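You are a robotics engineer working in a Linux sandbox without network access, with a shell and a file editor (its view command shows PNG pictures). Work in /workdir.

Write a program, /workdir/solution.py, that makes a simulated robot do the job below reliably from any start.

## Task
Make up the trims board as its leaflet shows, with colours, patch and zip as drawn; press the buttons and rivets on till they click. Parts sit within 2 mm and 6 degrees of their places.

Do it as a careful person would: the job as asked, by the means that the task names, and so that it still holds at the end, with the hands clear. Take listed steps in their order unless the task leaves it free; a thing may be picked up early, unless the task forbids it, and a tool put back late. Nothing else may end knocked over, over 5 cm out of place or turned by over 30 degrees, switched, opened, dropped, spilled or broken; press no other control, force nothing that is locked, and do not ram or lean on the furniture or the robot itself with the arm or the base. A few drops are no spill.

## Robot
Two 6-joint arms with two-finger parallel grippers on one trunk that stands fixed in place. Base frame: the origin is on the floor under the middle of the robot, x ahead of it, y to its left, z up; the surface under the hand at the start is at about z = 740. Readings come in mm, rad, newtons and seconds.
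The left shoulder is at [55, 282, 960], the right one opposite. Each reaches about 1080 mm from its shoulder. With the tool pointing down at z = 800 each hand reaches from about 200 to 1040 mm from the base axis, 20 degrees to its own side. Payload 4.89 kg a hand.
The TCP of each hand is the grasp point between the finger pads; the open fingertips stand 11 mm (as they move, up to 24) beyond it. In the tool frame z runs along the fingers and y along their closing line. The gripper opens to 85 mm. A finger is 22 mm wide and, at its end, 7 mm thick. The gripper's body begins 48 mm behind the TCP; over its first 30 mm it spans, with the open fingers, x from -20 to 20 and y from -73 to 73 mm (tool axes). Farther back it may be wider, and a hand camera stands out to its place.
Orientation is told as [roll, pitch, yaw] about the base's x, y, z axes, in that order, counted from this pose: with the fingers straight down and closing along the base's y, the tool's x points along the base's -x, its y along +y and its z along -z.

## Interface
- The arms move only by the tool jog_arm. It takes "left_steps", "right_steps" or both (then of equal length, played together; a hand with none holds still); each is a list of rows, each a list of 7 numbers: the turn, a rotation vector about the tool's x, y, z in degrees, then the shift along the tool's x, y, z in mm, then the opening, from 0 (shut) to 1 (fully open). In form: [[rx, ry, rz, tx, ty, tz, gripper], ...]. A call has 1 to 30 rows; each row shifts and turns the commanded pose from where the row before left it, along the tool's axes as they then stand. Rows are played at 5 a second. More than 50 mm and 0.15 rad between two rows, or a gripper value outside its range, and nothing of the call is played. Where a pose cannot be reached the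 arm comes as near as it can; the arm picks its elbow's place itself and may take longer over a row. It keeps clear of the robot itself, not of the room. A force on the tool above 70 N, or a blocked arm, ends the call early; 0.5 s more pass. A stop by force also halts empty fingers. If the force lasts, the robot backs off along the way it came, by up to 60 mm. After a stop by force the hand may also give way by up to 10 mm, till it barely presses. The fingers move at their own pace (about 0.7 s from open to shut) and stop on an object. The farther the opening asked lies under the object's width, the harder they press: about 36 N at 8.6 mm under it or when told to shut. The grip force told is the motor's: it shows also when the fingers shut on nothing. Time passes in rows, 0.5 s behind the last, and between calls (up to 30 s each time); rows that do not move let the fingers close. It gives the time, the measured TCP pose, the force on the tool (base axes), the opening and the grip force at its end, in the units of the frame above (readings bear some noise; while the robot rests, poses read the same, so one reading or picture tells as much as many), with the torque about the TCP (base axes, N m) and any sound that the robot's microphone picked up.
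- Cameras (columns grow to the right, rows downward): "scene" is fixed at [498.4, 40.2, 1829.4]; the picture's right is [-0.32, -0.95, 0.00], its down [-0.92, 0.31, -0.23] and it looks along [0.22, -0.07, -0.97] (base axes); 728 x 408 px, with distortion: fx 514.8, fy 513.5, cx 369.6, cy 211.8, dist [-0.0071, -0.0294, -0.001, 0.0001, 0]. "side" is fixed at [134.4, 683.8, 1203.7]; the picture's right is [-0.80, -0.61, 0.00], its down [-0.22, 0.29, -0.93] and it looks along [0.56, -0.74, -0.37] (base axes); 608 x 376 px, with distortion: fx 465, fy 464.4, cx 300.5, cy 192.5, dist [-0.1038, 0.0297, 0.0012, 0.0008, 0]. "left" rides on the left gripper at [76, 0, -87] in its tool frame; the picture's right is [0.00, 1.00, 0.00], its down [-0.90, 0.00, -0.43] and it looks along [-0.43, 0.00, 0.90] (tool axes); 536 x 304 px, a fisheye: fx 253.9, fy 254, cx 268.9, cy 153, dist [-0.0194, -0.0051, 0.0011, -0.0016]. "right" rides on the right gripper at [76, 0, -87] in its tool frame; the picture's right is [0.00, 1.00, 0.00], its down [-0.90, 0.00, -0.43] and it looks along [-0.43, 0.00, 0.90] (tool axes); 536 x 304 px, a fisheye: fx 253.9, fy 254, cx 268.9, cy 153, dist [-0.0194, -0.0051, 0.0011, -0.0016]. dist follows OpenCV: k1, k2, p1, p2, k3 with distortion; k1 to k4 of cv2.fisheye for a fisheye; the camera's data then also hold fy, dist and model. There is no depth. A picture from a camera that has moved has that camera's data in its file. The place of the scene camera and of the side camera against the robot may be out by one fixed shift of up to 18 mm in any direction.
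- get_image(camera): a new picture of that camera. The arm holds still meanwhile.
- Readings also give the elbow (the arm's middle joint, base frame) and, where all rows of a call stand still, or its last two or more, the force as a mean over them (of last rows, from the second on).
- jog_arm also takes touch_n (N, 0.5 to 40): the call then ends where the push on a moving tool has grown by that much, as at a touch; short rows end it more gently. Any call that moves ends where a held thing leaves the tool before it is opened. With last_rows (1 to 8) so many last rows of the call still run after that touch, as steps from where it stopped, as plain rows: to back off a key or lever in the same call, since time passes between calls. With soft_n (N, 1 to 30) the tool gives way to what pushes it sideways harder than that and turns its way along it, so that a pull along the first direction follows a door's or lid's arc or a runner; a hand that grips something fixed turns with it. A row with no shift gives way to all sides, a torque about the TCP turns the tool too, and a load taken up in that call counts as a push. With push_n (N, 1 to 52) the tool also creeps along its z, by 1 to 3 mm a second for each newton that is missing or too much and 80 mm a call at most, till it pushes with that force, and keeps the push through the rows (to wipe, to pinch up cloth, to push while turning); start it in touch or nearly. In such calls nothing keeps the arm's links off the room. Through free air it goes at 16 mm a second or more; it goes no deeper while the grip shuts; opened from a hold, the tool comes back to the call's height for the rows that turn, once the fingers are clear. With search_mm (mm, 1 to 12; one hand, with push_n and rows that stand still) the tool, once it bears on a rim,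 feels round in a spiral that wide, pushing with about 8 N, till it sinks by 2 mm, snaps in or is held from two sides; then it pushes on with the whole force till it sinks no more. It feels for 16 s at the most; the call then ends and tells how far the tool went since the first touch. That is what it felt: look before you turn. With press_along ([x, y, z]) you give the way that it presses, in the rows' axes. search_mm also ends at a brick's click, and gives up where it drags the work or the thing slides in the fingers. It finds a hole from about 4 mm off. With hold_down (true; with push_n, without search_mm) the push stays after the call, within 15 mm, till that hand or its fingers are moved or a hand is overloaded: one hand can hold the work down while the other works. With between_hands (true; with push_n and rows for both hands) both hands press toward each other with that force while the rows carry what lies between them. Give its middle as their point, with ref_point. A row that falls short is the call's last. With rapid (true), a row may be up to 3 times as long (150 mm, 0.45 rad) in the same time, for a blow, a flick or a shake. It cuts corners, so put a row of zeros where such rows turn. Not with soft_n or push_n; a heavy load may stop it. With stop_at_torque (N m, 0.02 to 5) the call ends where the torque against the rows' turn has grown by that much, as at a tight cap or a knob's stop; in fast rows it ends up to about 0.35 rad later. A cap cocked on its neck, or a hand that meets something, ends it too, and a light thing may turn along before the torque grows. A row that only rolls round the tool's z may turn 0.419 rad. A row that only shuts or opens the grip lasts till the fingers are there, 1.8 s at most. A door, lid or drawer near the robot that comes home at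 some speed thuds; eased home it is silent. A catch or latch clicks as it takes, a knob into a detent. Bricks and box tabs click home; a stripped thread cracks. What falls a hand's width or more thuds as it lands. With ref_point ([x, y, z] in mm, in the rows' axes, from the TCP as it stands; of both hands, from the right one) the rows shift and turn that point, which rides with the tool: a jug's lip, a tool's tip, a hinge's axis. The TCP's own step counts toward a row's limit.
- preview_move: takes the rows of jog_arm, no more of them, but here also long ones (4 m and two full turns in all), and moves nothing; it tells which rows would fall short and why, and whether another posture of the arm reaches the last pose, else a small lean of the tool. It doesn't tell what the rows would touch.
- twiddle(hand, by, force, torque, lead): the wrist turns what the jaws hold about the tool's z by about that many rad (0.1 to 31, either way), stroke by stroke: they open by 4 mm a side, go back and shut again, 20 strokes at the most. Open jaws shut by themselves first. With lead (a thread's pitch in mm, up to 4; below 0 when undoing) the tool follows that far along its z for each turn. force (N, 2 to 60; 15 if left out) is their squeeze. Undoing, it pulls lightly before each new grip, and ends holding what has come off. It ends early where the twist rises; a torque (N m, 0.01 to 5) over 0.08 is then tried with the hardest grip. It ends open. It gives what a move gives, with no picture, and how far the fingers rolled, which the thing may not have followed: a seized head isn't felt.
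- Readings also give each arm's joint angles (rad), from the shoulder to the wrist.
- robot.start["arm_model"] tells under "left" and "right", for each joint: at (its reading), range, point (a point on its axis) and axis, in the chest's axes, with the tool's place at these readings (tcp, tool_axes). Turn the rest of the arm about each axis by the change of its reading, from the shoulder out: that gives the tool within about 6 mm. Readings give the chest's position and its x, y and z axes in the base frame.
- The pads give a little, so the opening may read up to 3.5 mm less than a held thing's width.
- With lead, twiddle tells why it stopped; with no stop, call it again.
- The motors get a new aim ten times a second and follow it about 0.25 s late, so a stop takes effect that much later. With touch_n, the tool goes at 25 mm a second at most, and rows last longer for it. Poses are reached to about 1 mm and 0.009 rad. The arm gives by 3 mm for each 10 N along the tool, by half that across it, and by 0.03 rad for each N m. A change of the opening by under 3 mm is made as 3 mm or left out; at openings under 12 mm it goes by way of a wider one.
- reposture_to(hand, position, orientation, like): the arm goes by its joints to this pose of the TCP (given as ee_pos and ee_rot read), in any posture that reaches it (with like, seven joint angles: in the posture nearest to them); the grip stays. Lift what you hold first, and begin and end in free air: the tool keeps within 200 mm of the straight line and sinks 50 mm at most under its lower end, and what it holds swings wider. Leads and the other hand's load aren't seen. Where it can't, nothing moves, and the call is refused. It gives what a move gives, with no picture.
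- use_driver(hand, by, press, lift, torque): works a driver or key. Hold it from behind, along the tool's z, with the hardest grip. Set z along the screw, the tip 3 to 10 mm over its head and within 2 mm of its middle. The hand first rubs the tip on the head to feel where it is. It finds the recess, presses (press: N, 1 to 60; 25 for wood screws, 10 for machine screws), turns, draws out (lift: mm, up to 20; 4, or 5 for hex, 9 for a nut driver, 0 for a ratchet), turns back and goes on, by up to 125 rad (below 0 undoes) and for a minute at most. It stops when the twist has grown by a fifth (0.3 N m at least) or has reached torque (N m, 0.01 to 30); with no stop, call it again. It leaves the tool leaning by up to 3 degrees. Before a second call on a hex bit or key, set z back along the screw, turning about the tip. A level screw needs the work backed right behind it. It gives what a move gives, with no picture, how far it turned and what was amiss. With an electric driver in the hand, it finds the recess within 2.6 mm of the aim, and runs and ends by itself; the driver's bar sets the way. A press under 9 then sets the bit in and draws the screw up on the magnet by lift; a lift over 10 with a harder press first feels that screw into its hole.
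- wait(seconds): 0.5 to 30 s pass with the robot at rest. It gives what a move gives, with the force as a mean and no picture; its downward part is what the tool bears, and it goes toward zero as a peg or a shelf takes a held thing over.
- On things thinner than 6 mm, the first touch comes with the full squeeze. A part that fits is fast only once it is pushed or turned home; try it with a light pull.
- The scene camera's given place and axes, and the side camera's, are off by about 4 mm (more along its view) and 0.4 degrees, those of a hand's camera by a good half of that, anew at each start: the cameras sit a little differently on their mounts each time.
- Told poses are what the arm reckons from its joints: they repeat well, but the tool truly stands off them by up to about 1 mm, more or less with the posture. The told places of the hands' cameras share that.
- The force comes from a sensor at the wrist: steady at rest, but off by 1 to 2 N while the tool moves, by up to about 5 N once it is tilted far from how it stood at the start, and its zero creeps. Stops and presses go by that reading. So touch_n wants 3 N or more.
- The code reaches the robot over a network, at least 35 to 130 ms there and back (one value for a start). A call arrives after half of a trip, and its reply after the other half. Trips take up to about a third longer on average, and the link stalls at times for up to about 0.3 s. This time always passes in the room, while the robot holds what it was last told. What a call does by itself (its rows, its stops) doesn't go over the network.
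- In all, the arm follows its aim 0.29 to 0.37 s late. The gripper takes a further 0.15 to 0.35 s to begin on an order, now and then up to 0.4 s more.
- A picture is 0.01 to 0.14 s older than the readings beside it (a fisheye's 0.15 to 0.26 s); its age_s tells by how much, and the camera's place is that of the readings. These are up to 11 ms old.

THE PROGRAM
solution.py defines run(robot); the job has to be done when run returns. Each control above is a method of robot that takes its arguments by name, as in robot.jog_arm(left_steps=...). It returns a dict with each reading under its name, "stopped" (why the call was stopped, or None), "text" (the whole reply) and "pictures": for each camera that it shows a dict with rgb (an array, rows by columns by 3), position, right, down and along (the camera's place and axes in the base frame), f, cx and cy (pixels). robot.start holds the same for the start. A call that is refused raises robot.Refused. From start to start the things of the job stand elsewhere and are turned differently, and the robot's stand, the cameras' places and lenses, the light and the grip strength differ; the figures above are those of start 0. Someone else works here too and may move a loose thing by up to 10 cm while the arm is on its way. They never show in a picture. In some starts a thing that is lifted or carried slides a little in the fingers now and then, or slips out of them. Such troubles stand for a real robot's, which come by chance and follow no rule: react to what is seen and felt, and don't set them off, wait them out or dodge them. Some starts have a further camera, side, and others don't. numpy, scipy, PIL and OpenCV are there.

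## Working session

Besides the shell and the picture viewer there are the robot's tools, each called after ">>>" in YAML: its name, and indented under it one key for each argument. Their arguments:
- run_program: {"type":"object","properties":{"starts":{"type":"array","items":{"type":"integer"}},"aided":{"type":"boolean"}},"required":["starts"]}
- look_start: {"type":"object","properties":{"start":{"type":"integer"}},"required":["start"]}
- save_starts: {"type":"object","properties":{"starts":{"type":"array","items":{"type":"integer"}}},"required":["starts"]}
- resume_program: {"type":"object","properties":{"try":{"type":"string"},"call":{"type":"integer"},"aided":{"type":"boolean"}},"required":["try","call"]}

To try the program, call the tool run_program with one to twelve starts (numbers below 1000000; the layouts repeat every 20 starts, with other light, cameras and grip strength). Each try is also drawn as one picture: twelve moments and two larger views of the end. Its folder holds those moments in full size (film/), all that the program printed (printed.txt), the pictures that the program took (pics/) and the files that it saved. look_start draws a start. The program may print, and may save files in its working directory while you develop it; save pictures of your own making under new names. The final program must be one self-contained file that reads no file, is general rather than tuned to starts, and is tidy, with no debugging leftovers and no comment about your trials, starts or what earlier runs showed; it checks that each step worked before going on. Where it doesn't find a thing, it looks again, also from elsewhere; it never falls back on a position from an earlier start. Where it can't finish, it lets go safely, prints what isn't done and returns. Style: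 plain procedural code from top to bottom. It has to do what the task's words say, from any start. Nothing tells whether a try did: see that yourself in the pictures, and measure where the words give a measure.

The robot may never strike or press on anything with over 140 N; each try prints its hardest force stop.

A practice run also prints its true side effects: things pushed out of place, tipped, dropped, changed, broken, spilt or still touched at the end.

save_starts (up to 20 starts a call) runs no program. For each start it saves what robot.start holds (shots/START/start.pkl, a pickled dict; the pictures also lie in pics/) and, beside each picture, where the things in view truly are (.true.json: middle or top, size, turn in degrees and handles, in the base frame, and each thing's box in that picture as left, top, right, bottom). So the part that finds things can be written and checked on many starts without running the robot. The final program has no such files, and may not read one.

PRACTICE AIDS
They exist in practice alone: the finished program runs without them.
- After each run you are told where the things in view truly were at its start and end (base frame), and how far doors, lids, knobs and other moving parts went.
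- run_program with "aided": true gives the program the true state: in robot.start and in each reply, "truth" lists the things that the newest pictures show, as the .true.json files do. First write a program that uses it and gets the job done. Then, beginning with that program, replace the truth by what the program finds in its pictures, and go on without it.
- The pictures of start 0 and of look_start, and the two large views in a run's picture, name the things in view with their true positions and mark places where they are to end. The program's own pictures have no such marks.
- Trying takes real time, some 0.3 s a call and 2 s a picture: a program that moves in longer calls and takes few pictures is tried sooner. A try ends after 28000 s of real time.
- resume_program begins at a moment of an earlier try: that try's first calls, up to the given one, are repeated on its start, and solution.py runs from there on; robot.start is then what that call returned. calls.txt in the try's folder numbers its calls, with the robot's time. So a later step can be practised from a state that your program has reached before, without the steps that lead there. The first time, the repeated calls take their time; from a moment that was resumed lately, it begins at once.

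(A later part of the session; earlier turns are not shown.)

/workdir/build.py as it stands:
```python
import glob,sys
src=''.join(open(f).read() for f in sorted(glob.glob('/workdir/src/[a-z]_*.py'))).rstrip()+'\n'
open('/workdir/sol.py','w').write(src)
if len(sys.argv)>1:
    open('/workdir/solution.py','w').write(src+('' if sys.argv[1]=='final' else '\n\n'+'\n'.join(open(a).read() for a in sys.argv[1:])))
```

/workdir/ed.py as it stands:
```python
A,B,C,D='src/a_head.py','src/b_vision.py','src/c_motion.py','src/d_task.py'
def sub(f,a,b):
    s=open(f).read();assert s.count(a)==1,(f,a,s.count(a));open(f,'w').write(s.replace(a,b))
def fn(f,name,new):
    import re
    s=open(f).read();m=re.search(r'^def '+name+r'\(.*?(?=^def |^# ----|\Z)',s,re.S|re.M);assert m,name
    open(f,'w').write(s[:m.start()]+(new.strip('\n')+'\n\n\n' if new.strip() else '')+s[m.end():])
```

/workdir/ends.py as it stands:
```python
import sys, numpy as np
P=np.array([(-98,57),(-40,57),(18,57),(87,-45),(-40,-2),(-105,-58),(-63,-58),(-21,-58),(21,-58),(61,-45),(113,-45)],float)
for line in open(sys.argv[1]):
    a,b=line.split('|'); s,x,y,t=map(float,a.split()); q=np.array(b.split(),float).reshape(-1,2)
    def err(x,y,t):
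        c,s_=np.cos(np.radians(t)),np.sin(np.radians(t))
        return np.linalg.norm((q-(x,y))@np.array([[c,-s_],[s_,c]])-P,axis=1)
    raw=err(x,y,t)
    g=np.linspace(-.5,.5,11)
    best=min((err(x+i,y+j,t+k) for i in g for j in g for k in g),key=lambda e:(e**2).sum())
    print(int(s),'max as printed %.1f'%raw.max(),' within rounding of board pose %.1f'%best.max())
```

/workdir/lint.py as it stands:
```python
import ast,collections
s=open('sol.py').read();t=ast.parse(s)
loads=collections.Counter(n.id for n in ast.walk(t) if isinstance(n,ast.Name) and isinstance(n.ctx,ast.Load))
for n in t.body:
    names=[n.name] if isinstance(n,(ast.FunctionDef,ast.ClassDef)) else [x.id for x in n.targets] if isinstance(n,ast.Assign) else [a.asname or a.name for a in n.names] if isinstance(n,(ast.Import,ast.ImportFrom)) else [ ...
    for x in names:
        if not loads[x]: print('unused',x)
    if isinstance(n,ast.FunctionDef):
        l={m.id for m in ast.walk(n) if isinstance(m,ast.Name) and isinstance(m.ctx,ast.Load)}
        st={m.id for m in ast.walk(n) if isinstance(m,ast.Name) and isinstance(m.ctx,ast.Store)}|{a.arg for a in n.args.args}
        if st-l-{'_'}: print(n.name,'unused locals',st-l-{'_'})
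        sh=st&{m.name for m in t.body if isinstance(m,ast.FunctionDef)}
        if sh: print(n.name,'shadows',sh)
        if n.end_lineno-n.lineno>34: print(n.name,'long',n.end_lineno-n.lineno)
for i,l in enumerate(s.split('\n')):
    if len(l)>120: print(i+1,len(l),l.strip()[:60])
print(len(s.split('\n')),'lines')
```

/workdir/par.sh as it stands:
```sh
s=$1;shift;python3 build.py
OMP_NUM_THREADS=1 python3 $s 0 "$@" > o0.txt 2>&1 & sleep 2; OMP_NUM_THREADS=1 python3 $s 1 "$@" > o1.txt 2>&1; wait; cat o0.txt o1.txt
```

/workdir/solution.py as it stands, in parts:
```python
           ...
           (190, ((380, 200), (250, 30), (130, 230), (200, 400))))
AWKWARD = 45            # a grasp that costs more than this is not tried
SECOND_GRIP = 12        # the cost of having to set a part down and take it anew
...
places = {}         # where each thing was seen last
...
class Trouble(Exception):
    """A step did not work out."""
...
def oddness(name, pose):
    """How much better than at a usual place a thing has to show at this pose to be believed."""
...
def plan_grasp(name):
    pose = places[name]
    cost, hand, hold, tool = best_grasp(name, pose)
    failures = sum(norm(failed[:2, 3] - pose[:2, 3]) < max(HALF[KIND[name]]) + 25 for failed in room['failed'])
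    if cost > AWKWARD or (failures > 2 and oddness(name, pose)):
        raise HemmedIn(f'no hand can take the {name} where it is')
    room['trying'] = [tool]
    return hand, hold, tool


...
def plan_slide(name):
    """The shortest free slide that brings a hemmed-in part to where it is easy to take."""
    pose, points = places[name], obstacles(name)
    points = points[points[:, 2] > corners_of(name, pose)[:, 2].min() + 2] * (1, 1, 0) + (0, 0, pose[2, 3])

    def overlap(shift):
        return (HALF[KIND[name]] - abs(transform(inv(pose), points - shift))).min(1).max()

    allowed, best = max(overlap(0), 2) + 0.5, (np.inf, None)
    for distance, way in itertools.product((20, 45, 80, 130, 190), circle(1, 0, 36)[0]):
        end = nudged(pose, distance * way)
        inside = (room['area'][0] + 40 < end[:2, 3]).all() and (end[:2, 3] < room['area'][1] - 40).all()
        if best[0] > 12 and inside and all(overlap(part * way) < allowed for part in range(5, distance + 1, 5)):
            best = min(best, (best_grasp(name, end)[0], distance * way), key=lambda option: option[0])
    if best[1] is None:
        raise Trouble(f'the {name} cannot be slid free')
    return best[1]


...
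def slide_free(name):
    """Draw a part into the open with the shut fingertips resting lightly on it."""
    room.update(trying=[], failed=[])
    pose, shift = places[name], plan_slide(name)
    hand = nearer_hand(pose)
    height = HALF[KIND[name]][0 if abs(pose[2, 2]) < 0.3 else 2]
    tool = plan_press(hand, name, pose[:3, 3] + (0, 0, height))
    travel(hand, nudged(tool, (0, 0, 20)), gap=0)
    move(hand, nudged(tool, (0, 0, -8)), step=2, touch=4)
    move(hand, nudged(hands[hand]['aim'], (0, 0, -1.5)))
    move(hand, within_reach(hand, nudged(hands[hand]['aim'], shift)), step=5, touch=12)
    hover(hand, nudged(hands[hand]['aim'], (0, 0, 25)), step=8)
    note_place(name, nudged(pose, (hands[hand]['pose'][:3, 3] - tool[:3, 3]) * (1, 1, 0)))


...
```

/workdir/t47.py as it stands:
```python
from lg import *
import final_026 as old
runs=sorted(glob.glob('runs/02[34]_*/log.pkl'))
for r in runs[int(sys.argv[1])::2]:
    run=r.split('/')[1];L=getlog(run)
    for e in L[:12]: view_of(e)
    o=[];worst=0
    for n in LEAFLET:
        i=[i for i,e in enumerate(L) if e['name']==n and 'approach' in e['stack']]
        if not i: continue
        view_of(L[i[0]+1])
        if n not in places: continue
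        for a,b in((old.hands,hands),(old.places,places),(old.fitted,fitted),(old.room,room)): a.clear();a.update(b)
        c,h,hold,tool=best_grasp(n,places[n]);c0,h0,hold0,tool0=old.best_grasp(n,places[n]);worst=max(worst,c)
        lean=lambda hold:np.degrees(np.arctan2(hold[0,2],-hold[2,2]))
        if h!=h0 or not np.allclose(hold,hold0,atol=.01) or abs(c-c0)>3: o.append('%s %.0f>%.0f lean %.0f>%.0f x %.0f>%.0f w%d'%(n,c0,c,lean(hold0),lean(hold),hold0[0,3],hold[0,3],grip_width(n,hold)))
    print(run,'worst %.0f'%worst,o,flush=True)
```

```bash
cd /workdir && cat > e57.py <<'E'
from ed import *
sub(C,"""    if cost > AWKWARD or (failures > 2 and oddness(name, pose)):
""","""    unpromising = cost > AWKWARD or (failures > 2 and oddness(name, pose))
    if cost == np.inf or (unpromising and plan_slide(name) is not None):
""")
sub(C,"""    if best[1] is None:
        raise Trouble(f'the {name} cannot be slid free')
    return best[1]
""","""    return best[1]
""")
sub(C,'to where it is easy to take."""','to where it is easy to take, or None."""')
sub(D,"""    pose, shift = places[name], plan_slide(name)
""","""    pose, shift = places[name], plan_slide(name)
    if shift is None:
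        raise Trouble(f'the {name} cannot be slid free')
""")
sub(A,"# a grasp that costs more than this is not tried","# a grasp that costs more than this is the last resort")
E
python3 e57.py; python3 lint.py; sed -i 's/import final_026 as old/import final_026 as old/' t47.py; timeout 500 bash par.sh t47.py | awk '{printf "%s %s %s; ",substr($1,10),$3,$4}'; python3 build.py final; python3 -c "import ast;ast.parse(open('solution.py').read())"; awk 'length>120' solution.py | wc -l; grep -n "practice\|harness\|truth\|open(\|pickle" solution.py; cp solution.py final_034.py; cp -r src src_034
```

```text
measure long 35
unused run
1584 lines
40 4 []; 43 6 []; 45 5 []; 47 6 []; 49 4 []; 51 5 []; 53 4 []; 55 6 []; 57 5 []; 59 4 []; 42 9 []; 44 6 []; 46 6 []; 48 8 []; 50 4 []; 52 10 []; 54 5 []; 56 10 []; 58 4 []; 61 12 []; 0
```

>>> run_program:
  starts: [300,301,302,303,304,305,306,307,308,309]

```text
start 300: the program ran to its end; ended at 715 s after 403 calls; force stops 0; side effects: none; picture: runs/034_start300/film.png
truly, at the start (base frame, mm): trims board middle [654.0, -29.0, 761.0], turned 92.0 degrees; sample spool middle [778.0, -370.0, 775.0], turned 149.0 degrees; sample spool middle [671.0, -209.0, 775.0], turned 98.0 degrees; sample spool middle [639.0, -368.0, 755.0], turned 90.0 degrees; waist patch middle [676.0, 242.0, 758.0], turned -106.0 degrees; zip card middle [723.0, -291.0, 761.0], turned -86.0 degrees; tack button middle [774.0, 240.0, 761.0], turned -106.0 degrees; tack button middle [801.0, 337.0, 761.0], turned -106.0 degrees; tack button middle [761.0, 192.0, 761.0], turned -106.0 degrees; tack button middle [788.0, 288.0, 761.0], turned -106.0 degrees; patch rivet middle [710.0, 362.0, 759.0], turned -106.0 degrees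; patch rivet middle [698.0, 319.0, 759.0], turned -106.0 degrees; button board middle [728.0, 279.0, 749.0], turned -106.0 degrees; spool board middle [768.0, -288.0, 750.0], turned -86.0 degrees
truly, at the end (base frame, mm): trims board middle [654.0, -28.0, 761.0], turned 92.0 degrees; sample spool middle [601.0, -128.0, 781.0], turned 40.0 degrees; sample spool middle [599.0, -70.0, 781.0], turned -41.0 degrees; sample spool middle [596.0, -12.0, 781.0], turned 74.0 degrees; waist patch middle [695.0, 60.0, 755.0], turned 92.0 degrees; zip card middle [657.0, -68.0, 758.0], turned 92.0 degrees; tack button middle [716.0, -131.0, 759.0], turned -153.0 degrees; tack button middle [714.0, -89.0, 759.0], turned -153.0 degrees; tack button middle [713.0, -47.0, 759.0], turned -153.0 degrees; tack button middle [711.0, -5.0, 759.0], turned -50.0 degrees; patch rivet middle [696.0, 35.0, 761.0], turned -53.0 degrees; patch rivet middle [694.0, 87.0, 761.0], turned -43.0 degrees; button board middle [728.0, 279.0, 749.0], turned -106.0 degrees; spool board middle [768.0, -288.0, 750.0], turned -86.0 degrees
Looking again: the left hand lost its part.
The trims board is made up.

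start 301: the program ran to its end; ended at 903 s after 507 calls; force stops 0; side effects: none; picture: runs/034_start301/film.png
truly, at the start (base frame, mm): trims board middle [800.0, -133.0, 761.0], turned 152.0 degrees; sample spool middle [899.0, -493.0, 775.0], turned 139.0 degrees; sample spool middle [941.0, -368.0, 775.0], turned 141.0 degrees; sample spool middle [782.0, -450.0, 775.0], turned 46.0 degrees; waist patch middle [831.0, 107.0, 758.0], turned -91.0 degrees; zip card middle [832.0, -412.0, 761.0], turned -88.0 degrees; tack button middle [926.0, 130.0, 761.0], turned -91.0 degrees; tack button middle [928.0, 230.0, 761.0], turned -91.0 degrees; tack button middle [925.0, 80.0, 761.0], turned -91.0 degrees; tack button middle [927.0, 180.0, 761.0], turned -91.0 degrees; patch rivet middle [833.0, 232.0, 759.0], turned -91.0 degrees; patch rivet middle [832.0, 187.0, 759.0], turned -91.0 degrees; spool board middle [877.0, -411.0, 750.0], turned -88.0 degrees; button board middle [872.0, 156.0, 749.0], turned -91.0 degrees
truly, at the end (base frame, mm): trims board middle [798.0, -132.0, 761.0], turned 152.0 degrees; sample spool middle [859.0, -228.0, 781.0], turned 92.0 degrees; sample spool middle [806.0, -201.0, 781.0], turned 56.0 degrees; sample spool middle [756.0, -175.0, 781.0], turned -39.0 degrees; waist patch middle [741.0, -53.0, 755.0], turned 153.0 degrees; zip card middle [834.0, -148.0, 758.0], turned 152.0 degrees; tack button middle [918.0, -130.0, 759.0], turned -57.0 degrees; tack button middle [881.0, -110.0, 759.0], turned -109.0 degrees; tack button middle [843.0, -91.0, 759.0], turned -88.0 degrees; tack button middle [806.0, -71.0, 759.0], turned -79.0 degrees; patch rivet middle [719.0, -40.0, 761.0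], turned 18.0 degrees; patch rivet middle [765.0, -64.0, 761.0], turned 21.0 degrees
Looking again: the right hand lost its part.
Looking again: the gold button does not go on.
Looking again: the right hand lost its part.
The trims board is made up.

start 302: the program ran to its end; ended at 670 s after 372 calls; force stops 0; side effects: none; picture: runs/034_start302/film.png
truly, at the start (base frame, mm): trims board middle [674.0, 48.0, 761.0], turned -14.0 degrees; sample spool middle [810.0, -290.0, 775.0], turned 129.0 degrees; sample spool middle [773.0, -125.0, 775.0], turned 150.0 degrees; sample spool middle [720.0, -200.0, 775.0], turned 107.0 degrees; waist patch middle [653.0, 336.0, 758.0], turned -107.0 degrees; zip card middle [665.0, -210.0, 761.0], turned -82.0 degrees; tack button middle [751.0, 332.0, 761.0], turned -107.0 degrees; tack button middle [781.0, 427.0, 761.0], turned -107.0 degrees; tack button middle [736.0, 284.0, 761.0], turned -107.0 degrees; tack button middle [766.0, 380.0, 761.0], turned -107.0 degrees; patch rivet middle [690.0, 456.0, 759.0], turned -107.0 degrees; patch rivet middle [677.0, 413.0, 759.0], turned -107.0 degrees; spool board middle [710.0, -204.0, 750.0], turned -82.0 degrees; button board middle [706.0, 372.0, 749.0], turned -107.0 degrees; trims board leaflet middle [954.0, -145.0, 873.0], turned -90.0 degrees
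truly, at the end (base frame, mm): trims board middle [674.0, 48.0, 761.0], turned -14.0 degrees; sample spool middle [593.0, 128.0, 781.0], turned -105.0 degrees; sample spool middle [649.0, 113.0, 781.0], turned -95.0 degrees; sample spool middle [705.0, 99.0, 781.0], turned 143.0 degrees; waist patch middle [747.0, -17.0, 755.0], turned -15.0 degrees; zip card middle [635.0, 55.0, 758.0], turned -14.0 degrees; tack button middle [558.0, 17.0, 759.0], turned 98.0 degrees; tack button middle [599.0, 7.0, 759.0], turned 98.0 degrees; tack button middle [639.0, -3.0, 759.0], turned 105.0 degrees; tack button middle [680.0, -14.0, 759.0], turned -151.0 degrees; patch rivet middle [722.0, -11.0, 761.0], turned -152.0 degrees; patch rivet middle [772.0, -24.0, 761.0], turned -125.0 degrees; button board middle [706.0, 372.0, 749.0], turned -107.0 degrees
The trims board is made up.

start 303: the program ran to its end; ended at 672 s after 376 calls; force stops 0; side effects: none; picture: runs/034_start303/film.png
truly, at the start (base frame, mm): trims board middle [690.0, -95.0, 761.0], turned 3.0 degrees; sample spool middle [843.0, -272.0, 755.0], turned -34.0 degrees; sample spool middle [864.0, -375.0, 775.0], turned 53.0 degrees; sample spool middle [829.0, -449.0, 775.0], turned 122.0 degrees; waist patch middle [749.0, 85.0, 758.0], turned -79.0 degrees; zip card middle [723.0, -359.0, 761.0], turned -128.0 degrees; tack button middle [837.0, 129.0, 761.0], turned -79.0 degrees; tack button middle [817.0, 227.0, 761.0], turned -79.0 degrees; tack button middle [847.0, 80.0, 761.0], turned -79.0 degrees; tack button middle [827.0, 178.0, 761.0], turned -79.0 degrees; patch rivet middle [724.0, 208.0, 759.0], turned -79.0 degrees; patch rivet middle [733.0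, 164.0, 759.0], turned -79.0 degrees; spool board middle [759.0, -387.0, 750.0], turned -128.0 degrees; button board middle [778.0, 142.0, 749.0], turned -79.0 degrees
truly, at the end (base frame, mm): trims board middle [691.0, -95.0, 761.0], turned 3.0 degrees; sample spool middle [590.0, -43.0, 781.0], turned -119.0 degrees; sample spool middle [648.0, -40.0, 781.0], turned -174.0 degrees; sample spool middle [706.0, -37.0, 781.0], turned 176.0 degrees; waist patch middle [779.0, -135.0, 755.0], turned 3.0 degrees; zip card middle [651.0, -99.0, 758.0], turned 3.0 degrees; tack button middle [589.0, -158.0, 759.0], turned 144.0 degrees; tack button middle [631.0, -156.0, 759.0], turned 144.0 degrees; tack button middle [673.0, -154.0, 759.0], turned 144.0 degrees; tack button middle [714.0, -152.0, 759.0], turned -106.0 degrees; patch rivet middle [806.0, -134.0, 761.0], turned -86.0 degrees; patch rivet middle [754.0, -137.0, 761.0], turned -106.0 degrees; spool board middle [759.0, -387.0, 750.0], turned -128.0 degrees
The trims board is made up.

start 304: the program ran to its end; ended at 641 s after 356 calls; force stops 0; side effects: none; picture: runs/034_start304/film.png
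truly, at the start (base frame, mm): trims board middle [757.0, 44.0, 761.0], turned 11.0 degrees; sample spool middle [859.0, -335.0, 775.0], turned -160.0 degrees; sample spool middle [781.0, -308.0, 775.0], turned -167.0 degrees; sample spool middle [719.0, -161.0, 775.0], turned 58.0 degrees; waist patch middle [785.0, 229.0, 758.0], turned -86.0 degrees; zip card middle [755.0, -217.0, 761.0], turned -106.0 degrees; tack button middle [878.0, 261.0, 761.0], turned -86.0 degrees; tack button middle [871.0, 360.0, 761.0], turned -86.0 degrees; tack button middle [882.0, 211.0, 761.0], turned -86.0 degrees; tack button middle [875.0, 310.0, 761.0], turned -86.0 degrees; patch rivet middle [776.0, 353.0, 759.0], turned -86.0 degrees; patch rivet middle [780.0, 308.0, 759.0], turned -86.0 degrees; spool board middle [798.0, -230.0, 750.0], turned -106.0 degrees; button board middle [822.0, 281.0, 749.0], turned -86.0 degrees; trims board leaflet middle [1054.0, -195.0, 873.0], turned -90.0 degrees
truly, at the end (base frame, mm): trims board middle [758.0, 44.0, 761.0], turned 11.0 degrees; sample spool middle [651.0, 81.0, 781.0], turned -9.0 degrees; sample spool middle [708.0, 93.0, 781.0], turned -26.0 degrees; sample spool middle [765.0, 103.0, 781.0], turned 119.0 degrees; waist patch middle [851.0, 16.0, 755.0], turned 11.0 degrees; zip card middle [719.0, 35.0, 758.0], turned 11.0 degrees; tack button middle [665.0, -33.0, 759.0], turned 144.0 degrees; tack button middle [707.0, -25.0, 759.0], turned 148.0 degrees; tack button middle [748.0, -17.0, 759.0], turned 145.0 degrees; tack button middle [789.0, -9.0, 759.0], turned -115.0 degrees; patch rivet middle [877.0, 21.0, 761.0], turned -75.0 degrees; patch rivet middle [826.0, 11.0, 761.0], turned -105.0 degrees
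The trims board is made up.

start 305: the program ran to its end; ended at 701 s after 429 calls; force stops 0; side effects: none; picture: runs/034_start305/film.png
truly, at the start (base frame, mm): trims board middle [760.0, -32.0, 761.0], turned -151.0 degrees; sample spool middle [862.0, -345.0, 775.0], turned -91.0 degrees; sample spool middle [914.0, -242.0, 775.0], turned -93.0 degrees; sample spool middle [911.0, -307.0, 775.0], turned -93.0 degrees; waist patch middle [817.0, 190.0, 758.0], turned -92.0 degrees; zip card middle [816.0, -302.0, 761.0], turned -93.0 degrees; tack button middle [913.0, 212.0, 761.0], turned -92.0 degrees; tack button middle [916.0, 312.0, 761.0], turned -92.0 degrees; tack button middle [912.0, 163.0, 761.0], turned -92.0 degrees; tack button middle [914.0, 262.0, 761.0], turned -92.0 degrees; patch rivet middle [821.0, 315.0, 759.0], turned -92.0 degrees; patch rivet middle [820.0, 270.0, 759.0], turned -92.0 degrees; spool board middle [861.0, -304.0, 750.0], turned -93.0 degrees; button board middle [859.0, 239.0, 749.0], turned -92.0 degrees
truly, at the end (base frame, mm): trims board middle [760.0, -33.0, 761.0], turned -150.0 degrees; sample spool middle [874.0, -33.0, 781.0], turned -91.0 degrees; sample spool middle [823.0, -63.0, 781.0], turned -112.0 degrees; sample spool middle [772.0, -91.0, 781.0], turned -67.0 degrees; waist patch middle [663.0, -37.0, 755.0], turned -150.0 degrees; zip card middle [794.0, -11.0, 758.0], turned -150.0 degrees; tack button middle [823.0, 70.0, 759.0], turned -42.0 degrees; tack button middle [786.0, 49.0, 759.0], turned -37.0 degrees; tack button middle [750.0, 28.0, 759.0], turned -36.0 degrees; tack button middle [713.0, 7.0, 759.0], turned -22.0 degrees; patch rivet middle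 [685.0, -24.0, 761.0], turned 88.0 degrees; patch rivet middle [640.0, -49.0, 761.0], turned 86.0 degrees
Looking again: the right hand lost its part.
The trims board is made up.

start 306: the program ran to its end; ended at 613 s after 354 calls; force stops 0; side effects: none; picture: runs/034_start306/film.png
truly, at the start (base frame, mm): trims board middle [755.0, 71.0, 761.0], turned 7.0 degrees; sample spool middle [884.0, -246.0, 775.0], turned 4.0 degrees; sample spool middle [800.0, -153.0, 775.0], turned -55.0 degrees; sample spool middle [807.0, -235.0, 775.0], turned -115.0 degrees; waist patch middle [786.0, 326.0, 758.0], turned -82.0 degrees; zip card middle [752.0, -233.0, 761.0], turned -69.0 degrees; tack button middle [877.0, 364.0, 761.0], turned -82.0 degrees; tack button middle [863.0, 463.0, 761.0], turned -82.0 degrees; tack button middle [884.0, 314.0, 761.0], turned -82.0 degrees; tack button middle [870.0, 413.0, 761.0], turned -82.0 degrees; patch rivet middle [769.0, 449.0, 759.0], turned -82.0 degrees; patch rivet middle [775.0, 405.0, 759.0], turned -82.0 degrees; button board middle [819.0, 381.0, 749.0], turned -82.0 degrees; spool board middle [794.0, -217.0, 750.0], turned -69.0 degrees
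truly, at the end (base frame, mm): trims board middle [755.0, 71.0, 761.0], turned 8.0 degrees; sample spool middle [651.0, 115.0, 781.0], turned 151.0 degrees; sample spool middle [708.0, 123.0, 781.0], turned 82.0 degrees; sample spool middle [765.0, 129.0, 781.0], turned -57.0 degrees; waist patch middle [847.0, 38.0, 755.0], turned 8.0 degrees; zip card middle [716.0, 64.0, 758.0], turned 8.0 degrees; tack button middle [658.0, 0.0, 759.0], turned 146.0 degrees; tack button middle [700.0, 5.0, 759.0], turned 144.0 degrees; tack button middle [742.0, 11.0, 759.0], turned 145.0 degrees; tack button middle [783.0, 16.0, 759.0], turned -105.0 degrees; patch rivet middle [873.0, 41.0, 761.0], turned -84.0 degrees; patch rivet middle [821.0, 34.0, 761.0], turned -106.0 degrees
The trims board is made up.

start 307: the program ran to its end; ended at 709 s after 400 calls; force stops 0; side effects: none; picture: runs/034_start307/film.png
truly, at the start (base frame, mm): trims board middle [708.0, -64.0, 761.0], turned -13.0 degrees; sample spool middle [865.0, -492.0, 755.0], turned 4.0 degrees; sample spool middle [871.0, -369.0, 775.0], turned -176.0 degrees; sample spool middle [760.0, -218.0, 755.0], turned 166.0 degrees; waist patch middle [778.0, 138.0, 758.0], turned -94.0 degrees; zip card middle [785.0, -350.0, 761.0], turned -90.0 degrees; tack button middle [875.0, 156.0, 761.0], turned -94.0 degrees; tack button middle [882.0, 256.0, 761.0], turned -94.0 degrees; tack button middle [871.0, 106.0, 761.0], turned -94.0 degrees; tack button middle [878.0, 206.0, 761.0], turned -94.0 degrees; patch rivet middle [787.0, 262.0, 759.0], turned -94.0 degrees; patch rivet middle [784.0, 217.0, 759.0], turned -94.0 degrees; button board middle [821.0, 185.0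, 749.0], turned -94.0 degrees; spool board middle [830.0, -350.0, 750.0], turned -90.0 degrees; tension bar leaflet middle [1054.0, 145.0, 873.0], turned -90.0 degrees; trims board leaflet middle [1048.0, -319.0, 873.0], turned -92.0 degrees
truly, at the end (base frame, mm): trims board middle [707.0, -64.0, 761.0], turned -13.0 degrees; sample spool middle [624.0, 13.0, 781.0], turned -108.0 degrees; sample spool middle [682.0, 1.0, 781.0], turned -61.0 degrees; sample spool middle [738.0, -12.0, 781.0], turned -117.0 degrees; waist patch middle [782.0, -128.0, 755.0], turned -13.0 degrees; zip card middle [669.0, -58.0, 758.0], turned -13.0 degrees; tack button middle [592.0, -98.0, 759.0], turned 114.0 degrees; tack button middle [633.0, -107.0, 759.0], turned 114.0 degrees; tack button middle [674.0, -116.0, 759.0], turned 113.0 degrees; tack button middle [715.0, -126.0, 759.0], turned -138.0 degrees; patch rivet middle [808.0, -133.0, 761.0], turned -107.0 degrees; patch rivet middle [757.0, -122.0, 761.0], turned -137.0 degrees
The trims board is made up.

start 308: the program ran to its end; ended at 644 s after 363 calls; force stops 0; side effects: none; picture: runs/034_start308/film.png
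truly, at the start (base frame, mm): trims board middle [721.0, -77.0, 761.0], turned 171.0 degrees; sample spool middle [861.0, -444.0, 775.0], turned 104.0 degrees; sample spool middle [918.0, -287.0, 767.0], turned 48.0 degrees; sample spool middle [809.0, -422.0, 775.0], turned 111.0 degrees; waist patch middle [793.0, 113.0, 758.0], turned -83.0 degrees; zip card middle [762.0, -438.0, 761.0], turned -83.0 degrees; tack button middle [885.0, 148.0, 761.0], turned -83.0 degrees; tack button middle [874.0, 248.0, 761.0], turned -83.0 degrees; tack button middle [891.0, 99.0, 761.0], turned -83.0 degrees; tack button middle [879.0, 198.0, 761.0], turned -83.0 degrees; patch rivet middle [779.0, 237.0, 759.0], turned -83.0 degrees; patch rivet middle [784.0, 192.0, 759.0], turned -83.0 degrees; spool board middle [806.0, -432.0, 750.0], turned -83.0 degrees; button board middle [827.0, 167.0, 749.0], turned -83.0 degrees; trims board leaflet middle [1054.0, -345.0, 873.0], turned -90.0 degrees
truly, at the end (base frame, mm): trims board middle [722.0, -78.0, 761.0], turned 171.0 degrees; sample spool middle [811.0, -150.0, 781.0], turned 76.0 degrees; sample spool middle [753.0, -141.0, 781.0], turned -12.0 degrees; sample spool middle [696.0, -132.0, 781.0], turned -28.0 degrees; waist patch middle [644.0, -21.0, 755.0], turned 171.0 degrees; zip card middle [762.0, -82.0, 758.0], turned 172.0 degrees; tack button middle [835.0, -37.0, 759.0], turned -72.0 degrees; tack button middle [793.0, -30.0, 759.0], turned -52.0 degrees; tack button middle [752.0, -24.0, 759.0], turned -52.0 degrees; tack button middle [710.0, -17.0, 759.0], turned -52.0 degrees; patch rivet middle [618.0, -16.0, 761.0], turned 47.0 degrees; patch rivet middle [669.0, -24.0, 761.0], turned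 48.0 degrees; spool board middle [806.0, -432.0, 750.0], turned -83.0 degrees
The trims board is made up.

start 309: the program ran to its end; ended at 649 s after 392 calls; force stops 0; side effects: none; picture: runs/034_start309/film.png
truly, at the start (base frame, mm): trims board middle [693.0, -137.0, 761.0], turned -95.0 degrees; sample spool middle [635.0, -442.0, 755.0], turned 88.0 degrees; sample spool middle [831.0, -362.0, 775.0], turned -93.0 degrees; sample spool middle [689.0, -338.0, 775.0], turned 107.0 degrees; waist patch middle [729.0, 84.0, 758.0], turned -80.0 degrees; zip card middle [732.0, -421.0, 761.0], turned -93.0 degrees; tack button middle [818.0, 125.0, 761.0], turned -80.0 degrees; tack button middle [800.0, 223.0, 761.0], turned -80.0 degrees; tack button middle [827.0, 76.0, 761.0], turned -80.0 degrees; tack button middle [809.0, 174.0, 761.0], turned -80.0 degrees; patch rivet middle [707.0, 207.0, 759.0], turned -80.0 degrees; patch rivet middle [715.0, 162.0, 759.0], turned -80.0 degrees; button board middle [759.0, 140.0, 749.0], turned -80.0 degrees; spool board middle [777.0, -424.0, 750.0], turned -93.0 degrees
truly, at the end (base frame, mm): trims board middle [694.0, -137.0, 761.0], turned -95.0 degrees; sample spool middle [759.0, -45.0, 781.0], turned 48.0 degrees; sample spool middle [754.0, -102.0, 781.0], turned -58.0 degrees; sample spool middle [749.0, -161.0, 781.0], turned 62.0 degrees; waist patch middle [642.0, -220.0, 755.0], turned -95.0 degrees; zip card middle [695.0, -97.0, 758.0], turned -95.0 degrees; tack button middle [645.0, -28.0, 759.0], turned 26.0 degrees; tack button middle [641.0, -70.0, 759.0], turned 45.0 degrees; tack button middle [638.0, -111.0, 759.0], turned 45.0 degrees; tack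 button middle [634.0, -153.0, 759.0], turned 155.0 degrees; patch rivet middle [639.0, -246.0, 761.0], turned 175.0 degrees; patch rivet middle [643.0, -194.0, 761.0], turned 154.0 degrees; spool board middle [777.0, -424.0, 750.0], turned -93.0 degrees
The trims board is made up.
```

```bash
cd /workdir && cmp solution.py final_034.py && cmp solution.py runs/034_start300/solution.py && echo "file unchanged"; cat > ends034.txt <<'E'
300 654 -28 92 | 601 -128 599 -70 596 -12 695 60 657 -68 716 -131 714 -89 713 -47 711 -5 696 35 694 87
301 798 -132 152 | 859 -228 806 -201 756 -175 741 -53 834 -148 918 -130 881 -110 843 -91 806 -71 765 -64 719 -40
302 674 48 -14 | 593 128 649 113 705 99 747 -17 635 55 558 17 599 7 639 -3 680 -14 722 -11 772 -24
303 691 -95 3 | 590 -43 648 -40 706 -37 779 -135 651 -99 589 -158 631 -156 673 -154 714 -152 754 -137 806 -134
304 758 44 11 | 651 81 708 93 765 103 851 16 719 35 665 -33 707 -25 748 -17 789 -9 826 11 877 21
305 760 -33 -150 | 874 -33 823 -63 772 -91 663 -37 794 -11 823 70 786 49 750 28 713 7 685 -24 640 -49
306 755 71 8 | 651 115 708 123 765 129 847 38 716 64 658 0 700 5 742 11 783 16 821 34 873 41
307 707 -64 -13 | 624 13 682 1 738 -12 782 -128 669 -58 592 -98 633 -107 674 -116 715 -126 757 -122 808 -133
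308 722 -78 171 | 811 -150 753 -141 696 -132 644 -21 762 -82 835 -37 793 -30 752 -24 710 -17 669 -24 618 -16
309 694 -137 -95 | 759 -45 754 -102 749 -161 642 -220 695 -97 645 -28 641 -70 638 -111 634 -153 643 -194 639 -246
E
python3 ends.py ends034.txt; cat sheet.py; rm -f v/a.png; python3 sheet.py 'runs/034_*'; ls -la v/a.png
```

```text
file unchanged
300 max as printed 1.1  within rounding of board pose 0.7
301 max as printed 2.0  within rounding of board pose 1.1
302 max as printed 1.3  within rounding of board pose 0.8
303 max as printed 1.3  within rounding of board pose 1.0
304 max as printed 1.1  within rounding of board pose 0.7
305 max as printed 1.6  within rounding of board pose 0.9
306 max as printed 1.5  within rounding of board pose 1.0
307 max as printed 1.8  within rounding of board pose 1.2
308 max as printed 1.4  within rounding of board pose 1.0
309 max as printed 1.1  within rounding of board pose 0.7
import sys,glob,numpy as np
from PIL import Image, ImageDraw
ds=sorted(glob.glob(sys.argv[1])); ims=[]
for d in ds:
    f=sorted(glob.glob(d+'/pics/*.png'))
    f=[p for p in f if p.endswith(('left.png','right.png'))][-1]
    im=Image.open(f).convert('RGB').crop((40,0,496,304)); ImageDraw.Draw(im).text((4,4),d[-8:],fill=(255,255,0)); ims.append(im)
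W=Image.new('RGB',(456*3,304*((len(ims)+2)//3)))
for i,im in enumerate(ims): W.paste(im,(456*(i%3),304*(i//3)))
W.save('v/a.png')
-rw-r--r-- 1 agent agent 1888515 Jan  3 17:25 v/a.png
```

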